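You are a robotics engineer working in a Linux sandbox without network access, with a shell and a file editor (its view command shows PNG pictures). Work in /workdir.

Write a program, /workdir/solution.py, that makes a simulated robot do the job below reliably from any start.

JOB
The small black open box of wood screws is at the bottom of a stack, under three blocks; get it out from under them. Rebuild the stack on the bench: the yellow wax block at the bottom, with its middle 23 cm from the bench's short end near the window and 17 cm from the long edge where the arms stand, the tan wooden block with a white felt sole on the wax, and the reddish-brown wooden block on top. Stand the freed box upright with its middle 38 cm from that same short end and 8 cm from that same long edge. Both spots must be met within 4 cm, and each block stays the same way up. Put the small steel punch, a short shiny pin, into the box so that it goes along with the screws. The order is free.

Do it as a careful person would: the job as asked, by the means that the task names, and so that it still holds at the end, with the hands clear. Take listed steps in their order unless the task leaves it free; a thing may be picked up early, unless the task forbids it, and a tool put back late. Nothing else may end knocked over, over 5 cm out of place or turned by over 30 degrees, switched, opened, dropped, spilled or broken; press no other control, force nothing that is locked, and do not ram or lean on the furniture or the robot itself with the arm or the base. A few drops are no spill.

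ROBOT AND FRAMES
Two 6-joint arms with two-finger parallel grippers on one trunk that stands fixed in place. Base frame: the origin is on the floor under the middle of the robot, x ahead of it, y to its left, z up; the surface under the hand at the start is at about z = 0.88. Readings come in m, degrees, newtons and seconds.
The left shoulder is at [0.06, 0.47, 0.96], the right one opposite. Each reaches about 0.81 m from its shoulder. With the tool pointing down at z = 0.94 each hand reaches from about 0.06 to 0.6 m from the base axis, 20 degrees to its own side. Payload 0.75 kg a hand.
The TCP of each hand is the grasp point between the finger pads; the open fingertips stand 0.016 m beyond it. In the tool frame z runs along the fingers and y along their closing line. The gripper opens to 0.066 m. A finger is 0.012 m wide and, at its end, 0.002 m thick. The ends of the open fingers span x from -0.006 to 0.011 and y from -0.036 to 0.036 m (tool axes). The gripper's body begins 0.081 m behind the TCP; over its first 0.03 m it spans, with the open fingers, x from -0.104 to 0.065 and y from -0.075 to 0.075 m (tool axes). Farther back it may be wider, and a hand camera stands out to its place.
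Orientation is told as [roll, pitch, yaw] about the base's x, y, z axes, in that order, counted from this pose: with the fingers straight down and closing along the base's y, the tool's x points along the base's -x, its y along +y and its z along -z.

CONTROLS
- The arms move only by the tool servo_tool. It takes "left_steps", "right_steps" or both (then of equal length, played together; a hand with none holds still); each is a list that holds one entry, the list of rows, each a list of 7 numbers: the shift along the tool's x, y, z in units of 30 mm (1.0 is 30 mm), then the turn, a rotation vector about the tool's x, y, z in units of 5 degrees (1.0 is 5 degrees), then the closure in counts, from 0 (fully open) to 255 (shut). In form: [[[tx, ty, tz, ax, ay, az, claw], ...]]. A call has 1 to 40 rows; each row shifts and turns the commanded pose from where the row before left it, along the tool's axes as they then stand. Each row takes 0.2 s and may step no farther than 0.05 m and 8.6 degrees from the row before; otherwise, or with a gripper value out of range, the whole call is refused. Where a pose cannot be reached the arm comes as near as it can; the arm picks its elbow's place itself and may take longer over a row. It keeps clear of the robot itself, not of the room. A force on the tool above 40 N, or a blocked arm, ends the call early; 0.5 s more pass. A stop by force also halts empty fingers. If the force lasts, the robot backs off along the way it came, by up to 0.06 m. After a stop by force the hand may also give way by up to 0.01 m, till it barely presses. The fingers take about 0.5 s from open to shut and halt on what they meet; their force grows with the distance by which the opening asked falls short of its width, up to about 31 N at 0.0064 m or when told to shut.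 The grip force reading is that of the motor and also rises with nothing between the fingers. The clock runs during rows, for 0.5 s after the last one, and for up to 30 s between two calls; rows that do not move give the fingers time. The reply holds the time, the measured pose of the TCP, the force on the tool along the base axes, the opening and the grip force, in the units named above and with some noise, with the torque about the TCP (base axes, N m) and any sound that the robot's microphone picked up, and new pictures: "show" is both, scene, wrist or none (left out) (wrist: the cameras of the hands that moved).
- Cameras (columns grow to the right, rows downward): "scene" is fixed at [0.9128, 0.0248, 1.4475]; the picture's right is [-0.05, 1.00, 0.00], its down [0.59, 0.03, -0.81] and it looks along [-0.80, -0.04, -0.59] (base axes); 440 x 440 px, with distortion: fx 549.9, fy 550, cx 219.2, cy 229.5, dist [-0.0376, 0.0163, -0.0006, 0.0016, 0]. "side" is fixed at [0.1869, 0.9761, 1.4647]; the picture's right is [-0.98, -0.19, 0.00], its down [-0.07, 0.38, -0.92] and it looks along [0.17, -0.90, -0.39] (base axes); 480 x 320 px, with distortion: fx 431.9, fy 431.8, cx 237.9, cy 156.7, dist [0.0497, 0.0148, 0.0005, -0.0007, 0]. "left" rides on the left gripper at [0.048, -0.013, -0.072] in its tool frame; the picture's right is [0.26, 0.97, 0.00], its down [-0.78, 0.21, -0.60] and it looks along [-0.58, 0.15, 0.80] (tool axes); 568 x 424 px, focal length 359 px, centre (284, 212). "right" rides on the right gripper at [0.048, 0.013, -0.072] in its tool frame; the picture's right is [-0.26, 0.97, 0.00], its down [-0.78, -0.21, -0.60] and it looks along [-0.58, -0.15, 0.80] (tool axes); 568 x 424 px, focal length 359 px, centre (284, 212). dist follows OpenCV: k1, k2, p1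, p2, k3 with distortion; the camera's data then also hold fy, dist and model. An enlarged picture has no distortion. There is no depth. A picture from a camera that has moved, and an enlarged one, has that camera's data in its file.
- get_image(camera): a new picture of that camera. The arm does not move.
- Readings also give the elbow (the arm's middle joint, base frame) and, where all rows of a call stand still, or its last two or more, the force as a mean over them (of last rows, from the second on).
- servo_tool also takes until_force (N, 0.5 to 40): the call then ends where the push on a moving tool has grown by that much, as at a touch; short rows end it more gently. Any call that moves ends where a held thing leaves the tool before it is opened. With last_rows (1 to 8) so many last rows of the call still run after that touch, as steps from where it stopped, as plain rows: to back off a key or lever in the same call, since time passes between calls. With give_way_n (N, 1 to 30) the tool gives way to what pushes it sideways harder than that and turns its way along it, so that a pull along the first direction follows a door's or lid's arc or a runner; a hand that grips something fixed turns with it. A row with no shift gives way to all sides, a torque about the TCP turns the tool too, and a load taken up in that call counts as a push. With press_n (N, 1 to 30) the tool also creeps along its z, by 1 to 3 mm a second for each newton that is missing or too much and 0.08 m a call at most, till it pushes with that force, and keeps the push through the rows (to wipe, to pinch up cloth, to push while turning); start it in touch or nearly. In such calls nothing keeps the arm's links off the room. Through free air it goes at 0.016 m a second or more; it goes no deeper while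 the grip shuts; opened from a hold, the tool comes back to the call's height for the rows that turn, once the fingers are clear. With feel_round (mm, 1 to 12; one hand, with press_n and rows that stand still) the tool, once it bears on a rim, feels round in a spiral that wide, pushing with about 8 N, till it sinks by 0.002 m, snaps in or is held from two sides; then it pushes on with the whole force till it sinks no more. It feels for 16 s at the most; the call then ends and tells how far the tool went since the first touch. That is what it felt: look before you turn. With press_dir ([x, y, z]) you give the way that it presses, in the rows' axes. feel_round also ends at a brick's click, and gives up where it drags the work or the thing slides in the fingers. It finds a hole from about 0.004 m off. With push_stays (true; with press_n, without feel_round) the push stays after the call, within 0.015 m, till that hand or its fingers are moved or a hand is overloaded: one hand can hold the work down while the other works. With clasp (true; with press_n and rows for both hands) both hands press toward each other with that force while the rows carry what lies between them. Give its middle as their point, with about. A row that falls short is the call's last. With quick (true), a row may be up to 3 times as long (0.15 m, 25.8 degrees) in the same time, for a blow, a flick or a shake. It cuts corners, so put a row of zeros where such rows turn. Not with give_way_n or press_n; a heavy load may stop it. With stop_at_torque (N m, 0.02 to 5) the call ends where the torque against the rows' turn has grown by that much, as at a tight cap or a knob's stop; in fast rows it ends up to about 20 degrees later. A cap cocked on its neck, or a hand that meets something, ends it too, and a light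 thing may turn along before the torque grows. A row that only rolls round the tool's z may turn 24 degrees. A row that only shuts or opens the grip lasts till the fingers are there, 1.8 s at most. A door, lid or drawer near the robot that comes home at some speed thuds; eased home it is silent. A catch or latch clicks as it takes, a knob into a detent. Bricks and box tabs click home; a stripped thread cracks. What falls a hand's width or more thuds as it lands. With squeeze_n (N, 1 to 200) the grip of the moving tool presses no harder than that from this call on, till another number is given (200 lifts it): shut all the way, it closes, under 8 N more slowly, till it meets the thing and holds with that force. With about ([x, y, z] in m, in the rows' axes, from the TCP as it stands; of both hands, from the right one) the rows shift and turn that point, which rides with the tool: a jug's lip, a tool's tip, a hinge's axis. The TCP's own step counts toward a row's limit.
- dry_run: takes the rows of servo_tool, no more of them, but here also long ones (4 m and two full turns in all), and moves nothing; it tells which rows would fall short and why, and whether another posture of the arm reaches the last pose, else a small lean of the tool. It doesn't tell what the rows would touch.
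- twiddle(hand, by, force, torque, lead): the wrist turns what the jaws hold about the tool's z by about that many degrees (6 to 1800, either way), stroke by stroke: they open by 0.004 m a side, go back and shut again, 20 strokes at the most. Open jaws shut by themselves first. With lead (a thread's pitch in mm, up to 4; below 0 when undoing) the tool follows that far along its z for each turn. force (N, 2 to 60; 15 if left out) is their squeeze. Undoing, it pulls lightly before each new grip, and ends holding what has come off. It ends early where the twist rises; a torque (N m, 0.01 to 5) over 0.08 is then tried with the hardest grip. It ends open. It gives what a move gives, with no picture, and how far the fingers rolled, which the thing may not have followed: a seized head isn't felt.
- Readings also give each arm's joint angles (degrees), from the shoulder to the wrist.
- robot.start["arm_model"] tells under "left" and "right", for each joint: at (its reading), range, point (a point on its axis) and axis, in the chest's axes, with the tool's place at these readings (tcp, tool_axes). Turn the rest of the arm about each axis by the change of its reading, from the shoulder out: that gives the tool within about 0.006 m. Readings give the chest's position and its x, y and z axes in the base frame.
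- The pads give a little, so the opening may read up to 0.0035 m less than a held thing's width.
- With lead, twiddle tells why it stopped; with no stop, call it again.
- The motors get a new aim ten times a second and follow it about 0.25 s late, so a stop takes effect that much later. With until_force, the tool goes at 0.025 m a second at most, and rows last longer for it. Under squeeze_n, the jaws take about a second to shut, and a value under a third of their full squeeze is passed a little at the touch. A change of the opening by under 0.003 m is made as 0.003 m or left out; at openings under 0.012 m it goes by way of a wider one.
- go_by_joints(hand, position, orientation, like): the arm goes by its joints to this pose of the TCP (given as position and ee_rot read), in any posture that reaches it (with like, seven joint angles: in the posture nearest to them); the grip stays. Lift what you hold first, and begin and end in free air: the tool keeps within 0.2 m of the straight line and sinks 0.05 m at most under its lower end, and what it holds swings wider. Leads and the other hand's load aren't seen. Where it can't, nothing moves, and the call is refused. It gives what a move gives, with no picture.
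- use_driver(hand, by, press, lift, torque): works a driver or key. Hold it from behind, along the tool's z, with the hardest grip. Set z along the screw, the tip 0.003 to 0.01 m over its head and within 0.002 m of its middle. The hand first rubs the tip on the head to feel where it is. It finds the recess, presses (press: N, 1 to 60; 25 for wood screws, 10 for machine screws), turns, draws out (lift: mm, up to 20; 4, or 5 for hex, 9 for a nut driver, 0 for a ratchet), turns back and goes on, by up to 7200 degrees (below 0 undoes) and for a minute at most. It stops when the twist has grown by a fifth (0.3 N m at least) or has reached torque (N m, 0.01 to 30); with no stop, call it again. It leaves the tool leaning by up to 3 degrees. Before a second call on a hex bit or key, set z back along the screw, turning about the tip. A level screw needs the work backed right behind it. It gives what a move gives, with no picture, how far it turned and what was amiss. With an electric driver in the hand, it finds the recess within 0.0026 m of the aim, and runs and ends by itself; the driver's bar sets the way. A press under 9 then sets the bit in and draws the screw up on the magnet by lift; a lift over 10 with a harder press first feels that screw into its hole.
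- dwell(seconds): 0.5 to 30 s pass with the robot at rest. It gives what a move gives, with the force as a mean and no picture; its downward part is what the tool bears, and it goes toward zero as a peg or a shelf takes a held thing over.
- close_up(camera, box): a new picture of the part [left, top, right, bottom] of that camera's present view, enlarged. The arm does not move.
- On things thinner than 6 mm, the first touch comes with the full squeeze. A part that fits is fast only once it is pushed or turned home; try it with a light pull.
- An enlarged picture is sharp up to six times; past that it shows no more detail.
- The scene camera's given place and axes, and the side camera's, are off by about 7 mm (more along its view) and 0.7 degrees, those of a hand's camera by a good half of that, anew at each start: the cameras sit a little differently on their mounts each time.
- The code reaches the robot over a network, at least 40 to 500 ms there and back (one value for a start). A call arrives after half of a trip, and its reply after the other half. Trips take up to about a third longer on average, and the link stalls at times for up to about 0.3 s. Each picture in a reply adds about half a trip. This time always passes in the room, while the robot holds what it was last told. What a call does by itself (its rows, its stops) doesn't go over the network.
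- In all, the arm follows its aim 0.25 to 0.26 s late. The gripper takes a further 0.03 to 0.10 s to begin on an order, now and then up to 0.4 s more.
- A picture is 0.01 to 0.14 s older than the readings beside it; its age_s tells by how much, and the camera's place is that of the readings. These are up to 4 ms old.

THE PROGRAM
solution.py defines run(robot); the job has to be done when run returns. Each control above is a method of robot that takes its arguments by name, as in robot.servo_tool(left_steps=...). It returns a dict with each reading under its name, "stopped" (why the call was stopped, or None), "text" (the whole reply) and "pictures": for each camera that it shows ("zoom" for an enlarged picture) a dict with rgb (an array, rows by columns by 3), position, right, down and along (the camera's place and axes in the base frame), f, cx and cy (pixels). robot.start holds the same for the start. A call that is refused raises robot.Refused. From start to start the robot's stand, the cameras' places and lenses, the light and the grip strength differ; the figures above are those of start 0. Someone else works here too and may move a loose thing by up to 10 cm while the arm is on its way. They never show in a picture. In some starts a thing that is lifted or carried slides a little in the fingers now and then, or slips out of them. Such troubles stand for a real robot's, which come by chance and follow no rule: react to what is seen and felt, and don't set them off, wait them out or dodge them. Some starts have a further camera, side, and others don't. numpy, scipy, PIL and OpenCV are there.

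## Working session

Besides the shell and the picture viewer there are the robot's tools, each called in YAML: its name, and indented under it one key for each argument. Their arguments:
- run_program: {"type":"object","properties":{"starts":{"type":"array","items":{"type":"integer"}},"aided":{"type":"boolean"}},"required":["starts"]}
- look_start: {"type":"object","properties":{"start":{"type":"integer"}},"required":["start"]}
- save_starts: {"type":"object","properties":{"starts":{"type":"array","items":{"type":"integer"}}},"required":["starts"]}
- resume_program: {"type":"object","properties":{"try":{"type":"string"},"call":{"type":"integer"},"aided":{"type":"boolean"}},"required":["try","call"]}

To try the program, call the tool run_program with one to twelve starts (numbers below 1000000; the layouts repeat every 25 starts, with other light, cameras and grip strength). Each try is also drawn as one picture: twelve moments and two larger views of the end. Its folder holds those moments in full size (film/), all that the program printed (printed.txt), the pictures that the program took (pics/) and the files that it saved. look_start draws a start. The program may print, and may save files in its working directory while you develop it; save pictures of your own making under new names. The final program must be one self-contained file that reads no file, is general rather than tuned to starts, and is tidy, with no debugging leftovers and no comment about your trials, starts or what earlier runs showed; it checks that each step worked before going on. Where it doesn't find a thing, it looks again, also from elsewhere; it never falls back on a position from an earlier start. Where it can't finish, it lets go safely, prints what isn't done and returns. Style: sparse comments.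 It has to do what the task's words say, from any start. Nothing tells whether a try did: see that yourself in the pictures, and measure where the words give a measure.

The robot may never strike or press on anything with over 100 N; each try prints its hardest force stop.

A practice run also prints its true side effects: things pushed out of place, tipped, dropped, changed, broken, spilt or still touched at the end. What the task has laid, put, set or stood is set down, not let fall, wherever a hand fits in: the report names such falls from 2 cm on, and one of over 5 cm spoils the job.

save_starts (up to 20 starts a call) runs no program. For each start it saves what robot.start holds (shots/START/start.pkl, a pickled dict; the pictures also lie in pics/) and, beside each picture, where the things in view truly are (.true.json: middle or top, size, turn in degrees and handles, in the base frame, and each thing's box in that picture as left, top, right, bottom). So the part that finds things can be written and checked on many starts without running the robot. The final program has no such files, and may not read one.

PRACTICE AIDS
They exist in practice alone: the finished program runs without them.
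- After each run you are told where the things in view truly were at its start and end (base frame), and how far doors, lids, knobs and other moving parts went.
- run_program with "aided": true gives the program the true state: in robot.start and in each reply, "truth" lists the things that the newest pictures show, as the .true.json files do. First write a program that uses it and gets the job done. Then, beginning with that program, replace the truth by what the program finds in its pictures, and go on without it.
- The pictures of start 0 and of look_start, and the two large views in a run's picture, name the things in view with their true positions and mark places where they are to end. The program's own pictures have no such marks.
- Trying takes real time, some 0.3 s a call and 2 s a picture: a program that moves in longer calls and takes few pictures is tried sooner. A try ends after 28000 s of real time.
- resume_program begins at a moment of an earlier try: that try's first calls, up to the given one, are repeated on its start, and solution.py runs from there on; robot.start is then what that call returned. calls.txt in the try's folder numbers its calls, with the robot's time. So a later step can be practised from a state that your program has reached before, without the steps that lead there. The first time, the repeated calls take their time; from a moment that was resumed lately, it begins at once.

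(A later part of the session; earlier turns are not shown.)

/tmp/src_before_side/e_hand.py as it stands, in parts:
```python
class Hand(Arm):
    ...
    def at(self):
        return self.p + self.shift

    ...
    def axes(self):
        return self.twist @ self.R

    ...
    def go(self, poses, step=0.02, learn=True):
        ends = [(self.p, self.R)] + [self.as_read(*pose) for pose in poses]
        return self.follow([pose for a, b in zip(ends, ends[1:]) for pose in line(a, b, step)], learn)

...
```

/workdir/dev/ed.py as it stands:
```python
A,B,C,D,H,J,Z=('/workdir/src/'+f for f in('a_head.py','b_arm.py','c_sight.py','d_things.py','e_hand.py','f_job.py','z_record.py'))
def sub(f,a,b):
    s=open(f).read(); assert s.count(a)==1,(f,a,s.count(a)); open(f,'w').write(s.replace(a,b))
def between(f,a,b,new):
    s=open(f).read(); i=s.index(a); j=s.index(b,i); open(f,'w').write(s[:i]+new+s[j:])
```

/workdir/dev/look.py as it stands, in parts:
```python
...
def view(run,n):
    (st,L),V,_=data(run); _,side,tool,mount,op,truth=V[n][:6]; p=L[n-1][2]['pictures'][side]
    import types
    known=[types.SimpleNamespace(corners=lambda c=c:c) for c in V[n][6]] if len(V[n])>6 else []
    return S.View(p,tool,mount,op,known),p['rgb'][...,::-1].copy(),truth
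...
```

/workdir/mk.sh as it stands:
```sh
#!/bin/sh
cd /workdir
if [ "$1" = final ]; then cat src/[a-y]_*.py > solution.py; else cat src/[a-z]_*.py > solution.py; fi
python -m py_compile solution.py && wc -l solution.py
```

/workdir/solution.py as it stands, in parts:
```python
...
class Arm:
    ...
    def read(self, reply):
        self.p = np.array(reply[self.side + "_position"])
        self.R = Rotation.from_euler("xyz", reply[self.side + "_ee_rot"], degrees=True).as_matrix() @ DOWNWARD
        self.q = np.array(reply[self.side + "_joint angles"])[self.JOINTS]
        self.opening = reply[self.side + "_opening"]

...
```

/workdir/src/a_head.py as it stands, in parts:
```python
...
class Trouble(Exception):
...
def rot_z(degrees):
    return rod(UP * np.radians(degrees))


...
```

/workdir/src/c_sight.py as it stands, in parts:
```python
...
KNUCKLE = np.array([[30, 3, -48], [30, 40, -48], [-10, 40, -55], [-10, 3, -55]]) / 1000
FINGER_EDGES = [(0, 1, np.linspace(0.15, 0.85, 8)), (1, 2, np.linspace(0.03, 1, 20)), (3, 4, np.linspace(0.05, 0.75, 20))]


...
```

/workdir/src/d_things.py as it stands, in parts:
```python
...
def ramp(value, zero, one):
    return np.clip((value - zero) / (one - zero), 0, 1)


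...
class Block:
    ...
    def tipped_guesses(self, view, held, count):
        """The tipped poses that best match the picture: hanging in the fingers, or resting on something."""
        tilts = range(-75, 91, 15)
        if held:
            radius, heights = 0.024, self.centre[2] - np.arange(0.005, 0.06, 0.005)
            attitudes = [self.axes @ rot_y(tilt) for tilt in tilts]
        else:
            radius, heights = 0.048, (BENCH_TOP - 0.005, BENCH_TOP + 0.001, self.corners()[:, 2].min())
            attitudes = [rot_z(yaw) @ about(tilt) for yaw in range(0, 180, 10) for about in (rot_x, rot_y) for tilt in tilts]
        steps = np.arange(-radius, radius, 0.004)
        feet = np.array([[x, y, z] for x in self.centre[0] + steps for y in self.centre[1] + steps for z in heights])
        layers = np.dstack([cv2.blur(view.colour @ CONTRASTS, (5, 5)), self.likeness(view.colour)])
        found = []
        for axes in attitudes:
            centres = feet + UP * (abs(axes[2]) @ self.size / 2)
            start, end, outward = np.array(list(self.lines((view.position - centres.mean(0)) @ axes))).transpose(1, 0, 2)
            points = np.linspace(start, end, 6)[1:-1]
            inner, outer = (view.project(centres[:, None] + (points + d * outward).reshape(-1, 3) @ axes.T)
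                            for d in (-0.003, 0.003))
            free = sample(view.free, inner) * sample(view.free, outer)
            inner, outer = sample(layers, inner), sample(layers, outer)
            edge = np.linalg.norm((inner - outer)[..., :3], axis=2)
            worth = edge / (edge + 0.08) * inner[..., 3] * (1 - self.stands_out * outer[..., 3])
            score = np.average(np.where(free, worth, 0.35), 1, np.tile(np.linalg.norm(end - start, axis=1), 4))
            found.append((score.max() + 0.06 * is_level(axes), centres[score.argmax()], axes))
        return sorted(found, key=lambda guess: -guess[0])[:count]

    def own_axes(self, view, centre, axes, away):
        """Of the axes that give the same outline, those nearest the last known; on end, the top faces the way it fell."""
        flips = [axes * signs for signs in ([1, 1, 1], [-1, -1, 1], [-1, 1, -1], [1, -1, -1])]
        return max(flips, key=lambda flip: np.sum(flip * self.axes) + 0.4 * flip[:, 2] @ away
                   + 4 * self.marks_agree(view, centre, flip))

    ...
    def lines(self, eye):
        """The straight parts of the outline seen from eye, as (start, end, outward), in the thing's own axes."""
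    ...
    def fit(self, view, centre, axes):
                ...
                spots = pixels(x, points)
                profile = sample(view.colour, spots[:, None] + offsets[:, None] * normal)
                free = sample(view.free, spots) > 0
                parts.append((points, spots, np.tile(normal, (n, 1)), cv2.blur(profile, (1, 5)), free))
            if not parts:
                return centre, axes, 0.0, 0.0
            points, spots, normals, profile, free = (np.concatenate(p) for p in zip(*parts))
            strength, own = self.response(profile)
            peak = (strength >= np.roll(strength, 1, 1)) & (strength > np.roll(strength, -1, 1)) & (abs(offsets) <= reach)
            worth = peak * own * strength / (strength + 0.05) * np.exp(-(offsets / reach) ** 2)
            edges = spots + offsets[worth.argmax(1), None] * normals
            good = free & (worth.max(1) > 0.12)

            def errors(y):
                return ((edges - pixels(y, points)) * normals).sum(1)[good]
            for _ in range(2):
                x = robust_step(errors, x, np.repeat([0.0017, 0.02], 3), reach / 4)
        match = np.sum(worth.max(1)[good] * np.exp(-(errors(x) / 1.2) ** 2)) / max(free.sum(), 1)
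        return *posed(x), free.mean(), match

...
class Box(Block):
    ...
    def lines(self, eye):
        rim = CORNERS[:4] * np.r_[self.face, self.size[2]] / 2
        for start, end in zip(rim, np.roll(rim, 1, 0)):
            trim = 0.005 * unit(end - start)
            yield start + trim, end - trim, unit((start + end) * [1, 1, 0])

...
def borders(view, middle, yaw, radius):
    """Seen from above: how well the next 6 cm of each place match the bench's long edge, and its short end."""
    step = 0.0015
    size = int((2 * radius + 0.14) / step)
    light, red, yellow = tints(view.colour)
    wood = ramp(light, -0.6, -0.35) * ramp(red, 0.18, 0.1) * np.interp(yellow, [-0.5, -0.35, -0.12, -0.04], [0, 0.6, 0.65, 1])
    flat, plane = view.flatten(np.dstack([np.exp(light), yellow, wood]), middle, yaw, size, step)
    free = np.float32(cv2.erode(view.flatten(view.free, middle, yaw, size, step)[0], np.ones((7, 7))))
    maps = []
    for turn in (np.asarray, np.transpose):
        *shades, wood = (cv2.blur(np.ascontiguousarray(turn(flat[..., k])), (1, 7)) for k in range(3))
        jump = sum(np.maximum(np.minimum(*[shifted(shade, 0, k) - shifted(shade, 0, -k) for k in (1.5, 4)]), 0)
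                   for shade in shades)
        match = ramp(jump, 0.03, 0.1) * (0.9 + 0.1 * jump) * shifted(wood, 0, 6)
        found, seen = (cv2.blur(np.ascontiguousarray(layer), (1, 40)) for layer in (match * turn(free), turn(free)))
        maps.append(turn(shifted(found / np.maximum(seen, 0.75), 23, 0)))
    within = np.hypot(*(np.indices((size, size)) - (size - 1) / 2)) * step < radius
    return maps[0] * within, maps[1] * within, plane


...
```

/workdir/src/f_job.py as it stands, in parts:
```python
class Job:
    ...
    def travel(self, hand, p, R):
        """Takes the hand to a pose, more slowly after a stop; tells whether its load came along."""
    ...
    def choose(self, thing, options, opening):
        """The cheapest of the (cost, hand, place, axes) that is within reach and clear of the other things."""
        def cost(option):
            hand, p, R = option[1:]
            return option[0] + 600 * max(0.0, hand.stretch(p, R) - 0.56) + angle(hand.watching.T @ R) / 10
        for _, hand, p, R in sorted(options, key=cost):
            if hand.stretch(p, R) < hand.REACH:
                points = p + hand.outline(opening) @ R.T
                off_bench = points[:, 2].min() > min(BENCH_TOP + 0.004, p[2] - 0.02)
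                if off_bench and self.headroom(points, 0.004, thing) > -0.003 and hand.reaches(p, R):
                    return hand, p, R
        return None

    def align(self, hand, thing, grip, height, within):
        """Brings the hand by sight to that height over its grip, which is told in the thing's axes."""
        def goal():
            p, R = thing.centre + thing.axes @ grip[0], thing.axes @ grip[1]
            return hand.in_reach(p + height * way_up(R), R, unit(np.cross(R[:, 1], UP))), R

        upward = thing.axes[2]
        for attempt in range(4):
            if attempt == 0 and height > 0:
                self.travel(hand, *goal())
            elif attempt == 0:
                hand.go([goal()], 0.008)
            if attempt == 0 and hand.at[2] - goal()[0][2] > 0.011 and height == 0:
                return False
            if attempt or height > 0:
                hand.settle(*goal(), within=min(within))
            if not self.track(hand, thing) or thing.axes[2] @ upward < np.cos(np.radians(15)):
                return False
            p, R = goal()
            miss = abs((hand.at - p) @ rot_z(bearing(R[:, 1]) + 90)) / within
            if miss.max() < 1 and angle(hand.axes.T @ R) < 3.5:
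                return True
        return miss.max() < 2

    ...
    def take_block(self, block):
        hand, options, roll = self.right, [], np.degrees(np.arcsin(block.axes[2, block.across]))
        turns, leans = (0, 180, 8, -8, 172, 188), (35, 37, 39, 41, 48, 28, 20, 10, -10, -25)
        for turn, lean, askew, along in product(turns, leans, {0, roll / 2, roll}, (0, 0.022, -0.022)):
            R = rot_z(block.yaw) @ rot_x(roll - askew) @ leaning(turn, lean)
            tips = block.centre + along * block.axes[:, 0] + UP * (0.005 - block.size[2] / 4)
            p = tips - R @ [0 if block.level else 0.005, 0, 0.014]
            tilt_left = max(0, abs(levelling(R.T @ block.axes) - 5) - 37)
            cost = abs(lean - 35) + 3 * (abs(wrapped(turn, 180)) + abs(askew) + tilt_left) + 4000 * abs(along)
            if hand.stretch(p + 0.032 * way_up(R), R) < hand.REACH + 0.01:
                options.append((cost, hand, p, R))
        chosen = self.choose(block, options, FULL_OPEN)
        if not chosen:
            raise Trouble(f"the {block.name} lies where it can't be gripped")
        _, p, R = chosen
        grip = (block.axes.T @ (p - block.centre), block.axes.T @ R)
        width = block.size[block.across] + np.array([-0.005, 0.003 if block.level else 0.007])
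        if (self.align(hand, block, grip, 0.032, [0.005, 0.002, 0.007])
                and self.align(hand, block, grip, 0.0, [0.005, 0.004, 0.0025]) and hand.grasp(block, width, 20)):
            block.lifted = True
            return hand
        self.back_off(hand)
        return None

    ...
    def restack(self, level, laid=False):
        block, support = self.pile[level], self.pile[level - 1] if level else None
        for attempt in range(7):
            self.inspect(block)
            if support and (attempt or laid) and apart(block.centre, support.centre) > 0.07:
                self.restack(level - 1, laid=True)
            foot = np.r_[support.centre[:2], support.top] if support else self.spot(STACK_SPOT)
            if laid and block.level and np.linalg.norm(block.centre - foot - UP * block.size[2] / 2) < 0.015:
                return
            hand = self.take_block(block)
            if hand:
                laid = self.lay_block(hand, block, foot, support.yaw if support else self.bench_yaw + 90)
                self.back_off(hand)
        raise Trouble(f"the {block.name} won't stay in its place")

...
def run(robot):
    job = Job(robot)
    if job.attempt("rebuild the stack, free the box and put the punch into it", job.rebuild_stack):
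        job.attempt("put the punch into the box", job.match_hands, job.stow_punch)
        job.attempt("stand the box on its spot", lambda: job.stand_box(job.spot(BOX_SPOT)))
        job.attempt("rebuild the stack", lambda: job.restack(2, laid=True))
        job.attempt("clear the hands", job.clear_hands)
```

run_program:
  starts: [59,60,61,62,63,64,65,66,67,68,69,70]
  aided: true

```text
start 59: the program ran to its end; ended at 273 s after 154 calls; force stops 0; side effects: none; picture: runs/032_start59/film.png
truly, at the start (base frame, m): beeswax block middle [0.48, 0.03, 0.985], turned -90.0 degrees; assembly end top [0.625, 0.295, 0.88], turned -90.0 degrees; waxing block middle [0.48, 0.03, 0.961], turned -90.0 degrees; cherry block middle [0.48, 0.03, 0.94], turned -90.0 degrees; box of wood screws middle [0.48, 0.03, 0.906], turned 0.0 degrees; centre punch middle [0.404, 0.15, 0.885], turned -90.0 degrees; near stile middle [0.59, 0.007, 0.885], turned 180.0 degrees
truly, at the end (base frame, m): beeswax block middle [0.447, -0.124, 0.892], turned -92.0 degrees; waxing block middle [0.447, -0.122, 0.916], turned -92.0 degrees; cherry block middle [0.45, -0.12, 0.936], turned -92.0 degrees; box of wood screws middle [0.359, 0.021, 0.906], turned 0.0 degrees; centre punch middle [0.358, 0.019, 0.888], turned -90.0 degrees
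calls 153 t=272 fails at ; 
wax (2 -9) tan (0 2 24) red (3 2 20) box (4 -14) punch (-1 -2 -18)

start 60: the program ran to its end; ended at 258 s after 136 calls; force stops 0; side effects: none; picture: runs/032_start60/film.png
truly, at the start (base frame, m): beeswax block middle [0.43, 0.03, 0.985], turned -90.0 degrees; assembly end top [0.575, 0.295, 0.88], turned -90.0 degrees; waxing block middle [0.43, 0.03, 0.961], turned -90.0 degrees; cherry block middle [0.43, 0.03, 0.94], turned -90.0 degrees; box of wood screws middle [0.43, 0.03, 0.906], turned 0.0 degrees; centre punch middle [0.354, 0.15, 0.885], turned -90.0 degrees; near stile middle [0.54, 0.008, 0.885], turned 180.0 degrees; back panel insert middle [0.605, 0.415, 0.9], turned -1.0 degrees; back panel insert middle [0.621, 0.403, 0.903], turned 2.0 degrees; grooved bottom rail middle [0.695, 0.211, 0.885], turned -180.0 degrees
truly, at the end (base frame, m): beeswax block middle [0.388, -0.106, 0.892], turned -88.0 degrees; assembly end top [0.575, 0.295, 0.88], turned -90.0 degrees; waxing block middle [0.387, -0.103, 0.916], turned -88.0 degrees; cherry block middle [0.384, -0.102, 0.936], turned -87.0 degrees; box of wood screws middle [0.299, 0.039, 0.906], turned 0.0 degrees; centre punch middle [0.297, 0.038, 0.888], turned -90.0 degrees; back panel insert middle [0.605, 0.415, 0.9], turned -1.0 degrees; drying sticker middle [0.535, 0.515, 0.889], turned -90.0 degrees; back panel insert middle [0.621, 0.403, 0.903], turned 2.0 degrees; near stile middle [0.54, 0.008, 0.885], turned 180.0 degrees
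calls 135 t=257 fails at ; 
wax (-7 9) tan (-1 3 24) red (-3 1 20) box (-6 4) punch (-2 -1 -18)

start 61: the program ran to its end; ended at 326 s after 154 calls; force stops 0; side effects: none; picture: runs/032_start61/film.png
truly, at the start (base frame, m): beeswax block middle [0.48, -0.02, 0.985], turned -90.0 degrees; assembly end top [0.625, 0.245, 0.88], turned -90.0 degrees; waxing block middle [0.48, -0.02, 0.961], turned -90.0 degrees; cherry block middle [0.48, -0.02, 0.94], turned -90.0 degrees; box of wood screws middle [0.48, -0.02, 0.906], turned 0.0 degrees; centre punch middle [0.404, 0.1, 0.885], turned -90.0 degrees; near stile middle [0.59, -0.043, 0.885], turned 180.0 degrees
truly, at the end (base frame, m): beeswax block middle [0.446, -0.165, 0.892], turned -90.0 degrees; assembly end top [0.625, 0.245, 0.88], turned -90.0 degrees; waxing block middle [0.447, -0.162, 0.916], turned -90.0 degrees; cherry block middle [0.452, -0.16, 0.936], turned -90.0 degrees; box of wood screws middle [0.356, -0.019, 0.906], turned 0.0 degrees; centre punch middle [0.358, -0.02, 0.888], turned -90.0 degrees; drying sticker middle [0.585, 0.465, 0.889], turned -90.0 degrees; back panel insert middle [0.655, 0.365, 0.9], turned -1.0 degrees; near stile middle [0.59, -0.043, 0.885], turned 180.0 degrees; back panel insert middle [0.671, 0.353, 0.903], turned 2.0 degrees
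calls 153 t=325 fails at ; 
wax (1 0) tan (1 3 24) red (5 2 20) box (1 -4) punch (2 -1 -18)

start 62: the program ran to its end; ended at 315 s after 172 calls; force stops 0; side effects: none; picture: runs/032_start62/film.png
truly, at the start (base frame, m): beeswax block middle [0.43, 0.03, 0.985], turned -90.0 degrees; assembly end top [0.575, 0.295, 0.88], turned -90.0 degrees; waxing block middle [0.43, 0.03, 0.961], turned -90.0 degrees; cherry block middle [0.43, 0.03, 0.94], turned -90.0 degrees; box of wood screws middle [0.43, 0.03, 0.906], turned 0.0 degrees; centre punch middle [0.354, 0.15, 0.885], turned -90.0 degrees; near stile middle [0.54, 0.007, 0.885], turned 180.0 degrees; back panel insert middle [0.605, 0.415, 0.9], turned -1.0 degrees; back panel insert middle [0.621, 0.403, 0.903], turned 2.0 degrees; grooved bottom rail middle [0.695, 0.211, 0.885], turned 180.0 degrees
truly, at the end (base frame, m): beeswax block middle [0.393, -0.116, 0.892], turned -86.0 degrees; waxing block middle [0.395, -0.114, 0.916], turned -86.0 degrees; cherry block middle [0.397, -0.113, 0.936], turned -87.0 degrees; box of wood screws middle [0.302, 0.02, 0.906], turned -1.0 degrees; centre punch middle [0.298, 0.018, 0.888], turned -93.0 degrees; back panel insert middle [0.605, 0.415, 0.9], turned -1.0 degrees; drying sticker middle [0.535, 0.515, 0.889], turned -90.0 degrees; back panel insert middle [0.621, 0.403, 0.903], turned 2.0 degrees; near stile middle [0.54, 0.007, 0.885], turned 180.0 degrees
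calls 171 t=315 fails at ; 
wax (-2 -1) tan (2 2 24) red (2 1 20) box (-3 -15) punch (-4 -2 -18)

start 63: the program ran to its end; ended at 324 s after 152 calls; force stops 0; side effects: none; picture: runs/032_start63/film.png
truly, at the start (base frame, m): beeswax block middle [0.43, -0.02, 0.985], turned -90.0 degrees; assembly end top [0.575, 0.245, 0.88], turned -90.0 degrees; waxing block middle [0.43, -0.02, 0.961], turned -90.0 degrees; cherry block middle [0.43, -0.02, 0.94], turned -90.0 degrees; box of wood screws middle [0.43, -0.02, 0.906], turned 0.0 degrees; centre punch middle [0.354, 0.1, 0.885], turned -90.0 degrees; near stile middle [0.54, -0.042, 0.885], turned 180.0 degrees
truly, at the end (base frame, m): beeswax block middle [0.397, -0.172, 0.892], turned -92.0 degrees; assembly end top [0.575, 0.245, 0.88], turned -90.0 degrees; waxing block middle [0.398, -0.17, 0.916], turned -92.0 degrees; cherry block middle [0.4, -0.169, 0.936], turned -92.0 degrees; box of wood screws middle [0.304, -0.023, 0.906], turned 0.0 degrees; centre punch middle [0.301, -0.028, 0.888], turned -91.0 degrees; drying sticker middle [0.535, 0.465, 0.889], turned -90.0 degrees; back panel insert middle [0.605, 0.365, 0.9], turned -1.0 degrees; back panel insert middle [0.621, 0.353, 0.903], turned 2.0 degrees; near stile middle [0.54, -0.042, 0.885], turned 180.0 degrees
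calls 151 t=323 fails at ; 
wax (2 -7) tan (1 2 24) red (2 1 20) box (-1 -8) punch (-3 -5 -18)

start 64: the program ran to its end; ended at 291 s after 164 calls; force stops 0; side effects: none; picture: runs/032_start64/film.png
truly, at the start (base frame, m): beeswax block middle [0.43, 0.03, 0.985], turned -90.0 degrees; assembly end top [0.575, 0.295, 0.88], turned -90.0 degrees; waxing block middle [0.43, 0.03, 0.961], turned -90.0 degrees; cherry block middle [0.43, 0.03, 0.94], turned -90.0 degrees; box of wood screws middle [0.43, 0.03, 0.906], turned 0.0 degrees; centre punch middle [0.354, 0.15, 0.885], turned -90.0 degrees; near stile middle [0.54, 0.008, 0.885], turned 180.0 degrees
truly, at the end (base frame, m): beeswax block middle [0.396, -0.111, 0.892], turned -92.0 degrees; assembly end top [0.575, 0.295, 0.88], turned -90.0 degrees; waxing block middle [0.396, -0.108, 0.916], turned -92.0 degrees; cherry block middle [0.393, -0.106, 0.936], turned -92.0 degrees; box of wood screws middle [0.305, 0.04, 0.906], turned 1.0 degrees; centre punch middle [0.301, 0.039, 0.888], turned -86.0 degrees; drying sticker middle [0.535, 0.515, 0.889], turned -90.0 degrees; back panel insert middle [0.605, 0.415, 0.9], turned -1.0 degrees; back panel insert middle [0.621, 0.403, 0.903], turned 2.0 degrees; near stile middle [0.54, 0.008, 0.885], turned 180.0 degrees
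calls 163 t=291 fails at ; 
wax (1 4) tan (0 3 24) red (-3 2 20) box (0 5) punch (-4 -1 -18)

start 65: the program ran to its end; ended at 321 s after 160 calls; force stops 0; side effects: none; picture: runs/032_start65/film.png
truly, at the start (base frame, m): beeswax block middle [0.48, -0.02, 0.985], turned -90.0 degrees; assembly end top [0.625, 0.245, 0.88], turned -90.0 degrees; waxing block middle [0.48, -0.02, 0.961], turned -90.0 degrees; cherry block middle [0.48, -0.02, 0.94], turned -90.0 degrees; box of wood screws middle [0.48, -0.02, 0.906], turned 0.0 degrees; centre punch middle [0.404, 0.1, 0.885], turned -90.0 degrees; near stile middle [0.59, -0.043, 0.885], turned 180.0 degrees
truly, at the end (base frame, m): beeswax block middle [0.436, -0.162, 0.892], turned -85.0 degrees; assembly end top [0.625, 0.245, 0.88], turned -90.0 degrees; waxing block middle [0.437, -0.16, 0.916], turned -85.0 degrees; cherry block middle [0.441, -0.16, 0.936], turned -85.0 degrees; box of wood screws middle [0.351, -0.019, 0.906], turned -2.0 degrees; centre punch middle [0.361, -0.026, 0.888], turned -87.0 degrees; drying sticker middle [0.585, 0.465, 0.889], turned -90.0 degrees; back panel insert middle [0.655, 0.365, 0.9], turned -1.0 degrees; near stile middle [0.59, -0.043, 0.885], turned 180.0 degrees; back panel insert middle [0.671, 0.353, 0.903], turned 2.0 degrees
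calls 159 t=321 fails at ; 
wax (-9 3) tan (1 2 24) red (4 0 20) box (-4 -4) punch (10 -7 -18)

start 66: the program ran to its end; ended at 291 s after 166 calls; force stops 0; side effects: none; picture: runs/032_start66/film.png
truly, at the start (base frame, m): beeswax block middle [0.43, 0.03, 0.985], turned -90.0 degrees; assembly end top [0.575, 0.295, 0.88], turned -90.0 degrees; waxing block middle [0.43, 0.03, 0.961], turned -90.0 degrees; cherry block middle [0.43, 0.03, 0.94], turned -90.0 degrees; box of wood screws middle [0.43, 0.03, 0.906], turned 0.0 degrees; centre punch middle [0.354, 0.15, 0.885], turned -90.0 degrees; near stile middle [0.54, 0.008, 0.885], turned 180.0 degrees
truly, at the end (base frame, m): beeswax block middle [0.395, -0.118, 0.892], turned -90.0 degrees; assembly end top [0.575, 0.295, 0.88], turned -90.0 degrees; waxing block middle [0.396, -0.116, 0.916], turned -90.0 degrees; cherry block middle [0.396, -0.115, 0.936], turned -90.0 degrees; box of wood screws middle [0.302, 0.025, 0.906], turned -1.0 degrees; centre punch middle [0.3, 0.023, 0.888], turned -91.0 degrees; back panel insert middle [0.605, 0.415, 0.9], turned -1.0 degrees; drying sticker middle [0.535, 0.515, 0.889], turned -90.0 degrees; back panel insert middle [0.621, 0.403, 0.903], turned 2.0 degrees; near stile middle [0.54, 0.008, 0.885], turned 180.0 degrees
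calls 165 t=290 fails at ; 
wax (0 -3) tan (1 2 24) red (0 1 20) box (-3 -10) punch (-2 -2 -18)

start 67: the program ran to its end; ended at 311 s after 150 calls; force stops 0; side effects: none; picture: runs/032_start67/film.png
truly, at the start (base frame, m): beeswax block middle [0.43, -0.02, 0.985], turned -90.0 degrees; assembly end top [0.575, 0.245, 0.88], turned -90.0 degrees; waxing block middle [0.43, -0.02, 0.961], turned -90.0 degrees; cherry block middle [0.43, -0.02, 0.94], turned -90.0 degrees; box of wood screws middle [0.43, -0.02, 0.906], turned 0.0 degrees; centre punch middle [0.354, 0.1, 0.885], turned -90.0 degrees; near stile middle [0.54, -0.042, 0.885], turned 180.0 degrees
truly, at the end (base frame, m): beeswax block middle [0.391, -0.16, 0.892], turned -86.0 degrees; assembly end top [0.575, 0.245, 0.88], turned -90.0 degrees; waxing block middle [0.392, -0.159, 0.916], turned -86.0 degrees; cherry block middle [0.394, -0.158, 0.936], turned -86.0 degrees; box of wood screws middle [0.295, -0.018, 0.906], turned 1.0 degrees; centre punch middle [0.292, -0.021, 0.888], turned -88.0 degrees; back panel insert middle [0.605, 0.365, 0.9], turned -1.0 degrees; back panel insert middle [0.621, 0.353, 0.903], turned 2.0 degrees; near stile middle [0.54, -0.042, 0.885], turned 180.0 degrees
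calls 149 t=311 fails at ; 
wax (-4 5) tan (1 1 24) red (2 1 20) box (-10 -3) punch (-3 -3 -18)

start 68: the program ran to its end; ended at 241 s after 143 calls; force stops 0; side effects: none; picture: runs/032_start68/film.png
truly, at the start (base frame, m): beeswax block middle [0.43, 0.03, 0.985], turned -90.0 degrees; assembly end top [0.575, 0.295, 0.88], turned -90.0 degrees; waxing block middle [0.43, 0.03, 0.961], turned -90.0 degrees; cherry block middle [0.43, 0.03, 0.94], turned -90.0 degrees; box of wood screws middle [0.43, 0.03, 0.906], turned 0.0 degrees; centre punch middle [0.354, 0.15, 0.885], turned -90.0 degrees; near stile middle [0.54, 0.007, 0.885], turned 180.0 degrees; back panel insert middle [0.605, 0.415, 0.9], turned -1.0 degrees; back panel insert middle [0.621, 0.403, 0.903], turned 2.0 degrees
truly, at the end (base frame, m): beeswax block middle [0.396, -0.122, 0.892], turned -90.0 degrees; waxing block middle [0.398, -0.12, 0.916], turned -90.0 degrees; cherry block middle [0.399, -0.12, 0.936], turned -90.0 degrees; box of wood screws middle [0.303, 0.02, 0.906], turned -1.0 degrees; centre punch middle [0.304, 0.019, 0.888], turned -91.0 degrees; near stile middle [0.54, 0.007, 0.885], turned 180.0 degrees
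calls 142 t=241 fails at ; 
wax (1 -7) tan (2 2 24) red (1 0 20) box (-2 -15) punch (1 -1 -18)

start 69: the program ran to its end; ended at 316 s after 150 calls; force stops 0; side effects: none; picture: runs/032_start69/film.png
truly, at the start (base frame, m): beeswax block middle [0.43, -0.02, 0.985], turned -90.0 degrees; assembly end top [0.575, 0.245, 0.88], turned -90.0 degrees; waxing block middle [0.43, -0.02, 0.961], turned -90.0 degrees; cherry block middle [0.43, -0.02, 0.94], turned -90.0 degrees; box of wood screws middle [0.43, -0.02, 0.906], turned 0.0 degrees; centre punch middle [0.354, 0.1, 0.885], turned -90.0 degrees; near stile middle [0.54, -0.042, 0.885], turned 180.0 degrees
truly, at the end (base frame, m): beeswax block middle [0.395, -0.168, 0.892], turned -91.0 degrees; assembly end top [0.575, 0.245, 0.88], turned -90.0 degrees; waxing block middle [0.396, -0.166, 0.916], turned -91.0 degrees; cherry block middle [0.395, -0.164, 0.936], turned -91.0 degrees; box of wood screws middle [0.302, -0.018, 0.906], turned 2.0 degrees; centre punch middle [0.299, -0.021, 0.888], turned -87.0 degrees; drying sticker middle [0.535, 0.465, 0.889], turned -90.0 degrees; back panel insert middle [0.605, 0.365, 0.9], turned -1.0 degrees; back panel insert middle [0.621, 0.353, 0.903], turned 2.0 degrees; near stile middle [0.54, -0.042, 0.885], turned 180.0 degrees
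calls 149 t=315 fails at ; 
wax (0 -3) tan (1 2 24) red (-1 2 20) box (-3 -3) punch (-3 -3 -18)

start 70: the program ran to its end; ended at 280 s after 161 calls; force stops 0; side effects: none; picture: runs/032_start70/film.png
truly, at the start (base frame, m): beeswax block middle [0.43, -0.02, 0.985], turned -90.0 degrees; assembly end top [0.575, 0.245, 0.88], turned -90.0 degrees; waxing block middle [0.43, -0.02, 0.961], turned -90.0 degrees; cherry block middle [0.43, -0.02, 0.94], turned -90.0 degrees; box of wood screws middle [0.43, -0.02, 0.906], turned 0.0 degrees; centre punch middle [0.354, 0.1, 0.885], turned -90.0 degrees; near stile middle [0.54, -0.042, 0.885], turned 180.0 degrees
truly, at the end (base frame, m): beeswax block middle [0.393, -0.158, 0.892], turned -89.0 degrees; assembly end top [0.575, 0.245, 0.88], turned -90.0 degrees; waxing block middle [0.393, -0.155, 0.916], turned -90.0 degrees; cherry block middle [0.396, -0.154, 0.936], turned -90.0 degrees; box of wood screws middle [0.297, -0.016, 0.906], turned 0.0 degrees; centre punch middle [0.296, -0.018, 0.888], turned 101.0 degrees; drying sticker middle [0.535, 0.465, 0.889], turned -90.0 degrees; back panel insert middle [0.605, 0.365, 0.9], turned -1.0 degrees; back panel insert middle [0.621, 0.353, 0.903], turned 2.0 degrees; near stile middle [0.54, -0.042, 0.885], turned 180.0 degrees
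calls 160 t=280 fails at 85; 
wax (-2 7) tan (0 3 24) red (3 1 20) box (-8 -1) punch (-1 -2 -18)
```

View /workdir/runs/032_start70/film.png

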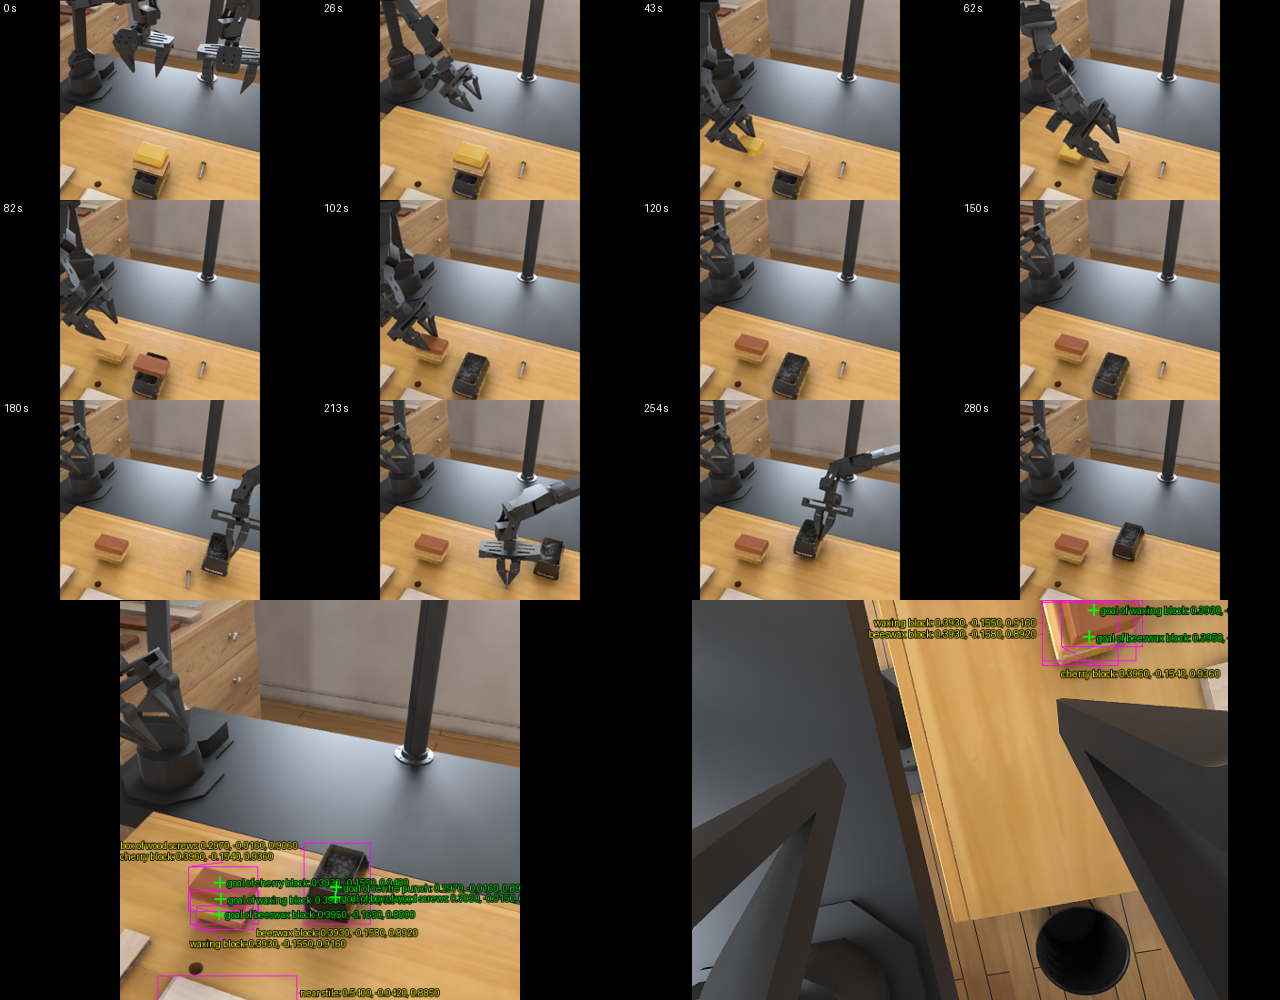

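```bash
cd /workdir; ./mk.sh final; awk 'length>120 {print FILENAME":"FNR": "length}' src/[a-y]_*.py; python -m pyflakes solution.py 2>&1 | head; python - <<'E'
import re,ast
s=open('/workdir/solution.py').read()
t=ast.parse(s)
names=[n.name for n in ast.walk(t) if isinstance(n,(ast.FunctionDef,ast.ClassDef))]+[x.id for n in t.body if isinstance(n,ast.Assign) for x in n.targets]
attrs=set(re.findall(r'self\.(\w+)',s))
print([n for n in set(names)|attrs if len(re.findall(r'\b'+n+r'\b',s))<2])
E
grep -B3 -A6 "^85 " runs/032_start70/trace.txt | cut -c1-140
```

```text
1248 solution.py
src/c_sight.py:6: 122
src/d_things.py:94: 125
src/d_things.py:101: 121
src/d_things.py:114: 122
src/d_things.py:180: 122
src/d_things.py:290: 126
python3.13: No module named pyflakes
[]
79 t=133 > stow_punch 
79 t=133 > search punch
82   scan punch True 0.61
85   track punch l FAIL (354 100 885) yaw 0 q 0.14 tw [ 0.2 -0.7  0. ] err (-44 28 0) -25 tilt 86
85 t=154 > search punch
87   scan punch True 0.72
89   track punch l ok (399 72 885) yaw 12 q 0.73 tw [ 0.2 -0.7  0. ] err (1 0 0) -13 tilt 86
89 t=159 > stand_box 
91   track box l ok (432 -21 904) yaw -1 q 0.86 (0.66, 1.0) tw [ 0.3 -1.2  0. ] err (2 -1 -2) -1 tilt 0
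94   track box l ok (432 -19 905) yaw -1 q 0.74 (0.64, 0.78) tw [ 0.6 -2.  -0. ] err (2 1 -1) -1 tilt 0
94   align box True h=0.040 at (428 14 960) lean 43
```

```bash
cd /workdir/dev; python - <<'E'
from ed import *
sub(C,'''FINGER_EDGES = [(0, 1, np.linspace(0.15, 0.85, 8)), (1, 2, np.linspace(0.03, 1, 20)), (3, 4, np.linspace(0.05, 0.75, 20))]''',
'''FINGER_EDGES = [(0, 1, np.linspace(0.15, 0.85, 8)), (1, 2, np.linspace(0.03, 1, 20)),
                (3, 4, np.linspace(0.05, 0.75, 20))]''')
sub(D,'''            attitudes = [rot_z(yaw) @ about(tilt) for yaw in range(0, 180, 10) for about in (rot_x, rot_y) for tilt in tilts]
''','''            attitudes = [rot_z(yaw) @ tip(tilt) for yaw, tip, tilt in product(range(0, 180, 10), (rot_x, rot_y), tilts)]
''')
sub(D,'''            start, end, outward = np.array(list(self.lines((view.position - centres.mean(0)) @ axes))).transpose(1, 0, 2)
''','''            start, end, outward = map(np.array, zip(*self.lines((view.position - centres.mean(0)) @ axes)))
''')
sub(D,'''"""Of the axes that give the same outline, those nearest the last known; on end, the top faces the way it fell."""''',
'''"""Of the axes with the same outline, those nearest the last known; on end, the top faces the way it fell."""''')
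sub(D,'''            peak = (strength >= np.roll(strength, 1, 1)) & (strength > np.roll(strength, -1, 1)) & (abs(offsets) <= reach)
            worth = peak * own * strength / (strength + 0.05) * np.exp(-(offsets / reach) ** 2)
''','''            peak = (strength >= np.roll(strength, 1, 1)) & (strength > np.roll(strength, -1, 1))
            close = (abs(offsets) <= reach) * np.exp(-(offsets / reach) ** 2)
            worth = peak * own * close * strength / (strength + 0.05)
''')
sub(D,'''    wood = ramp(light, -0.6, -0.35) * ramp(red, 0.18, 0.1) * np.interp(yellow, [-0.5, -0.35, -0.12, -0.04], [0, 0.6, 0.65, 1])
''','''    warm = np.interp(yellow, [-0.5, -0.35, -0.12, -0.04], [0, 0.6, 0.65, 1])
    wood = ramp(light, -0.6, -0.35) * ramp(red, 0.18, 0.1) * warm
''')
between(J,'''        upward = thing.axes[2]
''','''            if attempt or height > 0:''','''        upward = thing.axes[2]
        if height > 0:
            self.travel(hand, *goal())
        else:
            hand.go([goal()], 0.008)
            if hand.at[2] - goal()[0][2] > 0.011:
                return False
        for attempt in range(4):
''')
sub(J,'''            raise Trouble(f"the {block.name} lies where it can't be gripped")
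''','''            return None
''')
sub(J,'''raise Trouble(f"the {block.name} won't stay in its place")''','''raise Trouble(f"the {block.name} can't be gripped where it lies, or won't stay in its place")''')
sub(J,'''"rebuild the stack, free the box and put the punch into it"''','''"rebuild the stack, put the punch into the box and stand the box on its spot"''')
E
cd ..; ./mk.sh final; awk 'length>120 {print FILENAME":"FNR": "length}' src/[a-y]_*.py; sed -n '/def align/,/def back_off/p;/def restack/,/# The box/p' src/f_job.py
```

```text
1251 solution.py
    def align(self, hand, thing, grip, height, within):
        """Brings the hand by sight to that height over its grip, which is told in the thing's axes."""
        def goal():
            p, R = thing.centre + thing.axes @ grip[0], thing.axes @ grip[1]
            return hand.in_reach(p + height * way_up(R), R, unit(np.cross(R[:, 1], UP))), R

        upward = thing.axes[2]
        if height > 0:
            self.travel(hand, *goal())
        else:
            hand.go([goal()], 0.008)
            if hand.at[2] - goal()[0][2] > 0.011:
                return False
        for attempt in range(4):
            if attempt or height > 0:
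                hand.settle(*goal(), within=min(within))
            if not self.track(hand, thing) or thing.axes[2] @ upward < np.cos(np.radians(15)):
                return False
            p, R = goal()
            miss = abs((hand.at - p) @ rot_z(bearing(R[:, 1]) + 90)) / within
            if miss.max() < 1 and angle(hand.axes.T @ R) < 3.5:
                return True
        return miss.max() < 2

    def back_off(self, hand, width=FULL_OPEN):
    def restack(self, level, laid=False):
        block, support = self.pile[level], self.pile[level - 1] if level else None
        for attempt in range(7):
            self.inspect(block)
            if support and (attempt or laid) and apart(block.centre, support.centre) > 0.07:
                self.restack(level - 1, laid=True)
            foot = np.r_[support.centre[:2], support.top] if support else self.spot(STACK_SPOT)
            if laid and block.level and np.linalg.norm(block.centre - foot - UP * block.size[2] / 2) < 0.015:
                return
            hand = self.take_block(block)
            if hand:
                laid = self.lay_block(hand, block, foot, support.yaw if support else self.bench_yaw + 90)
                self.back_off(hand)
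        raise Trouble(f"the {block.name} can't be gripped where it lies, or won't stay in its place")

    # The box
```

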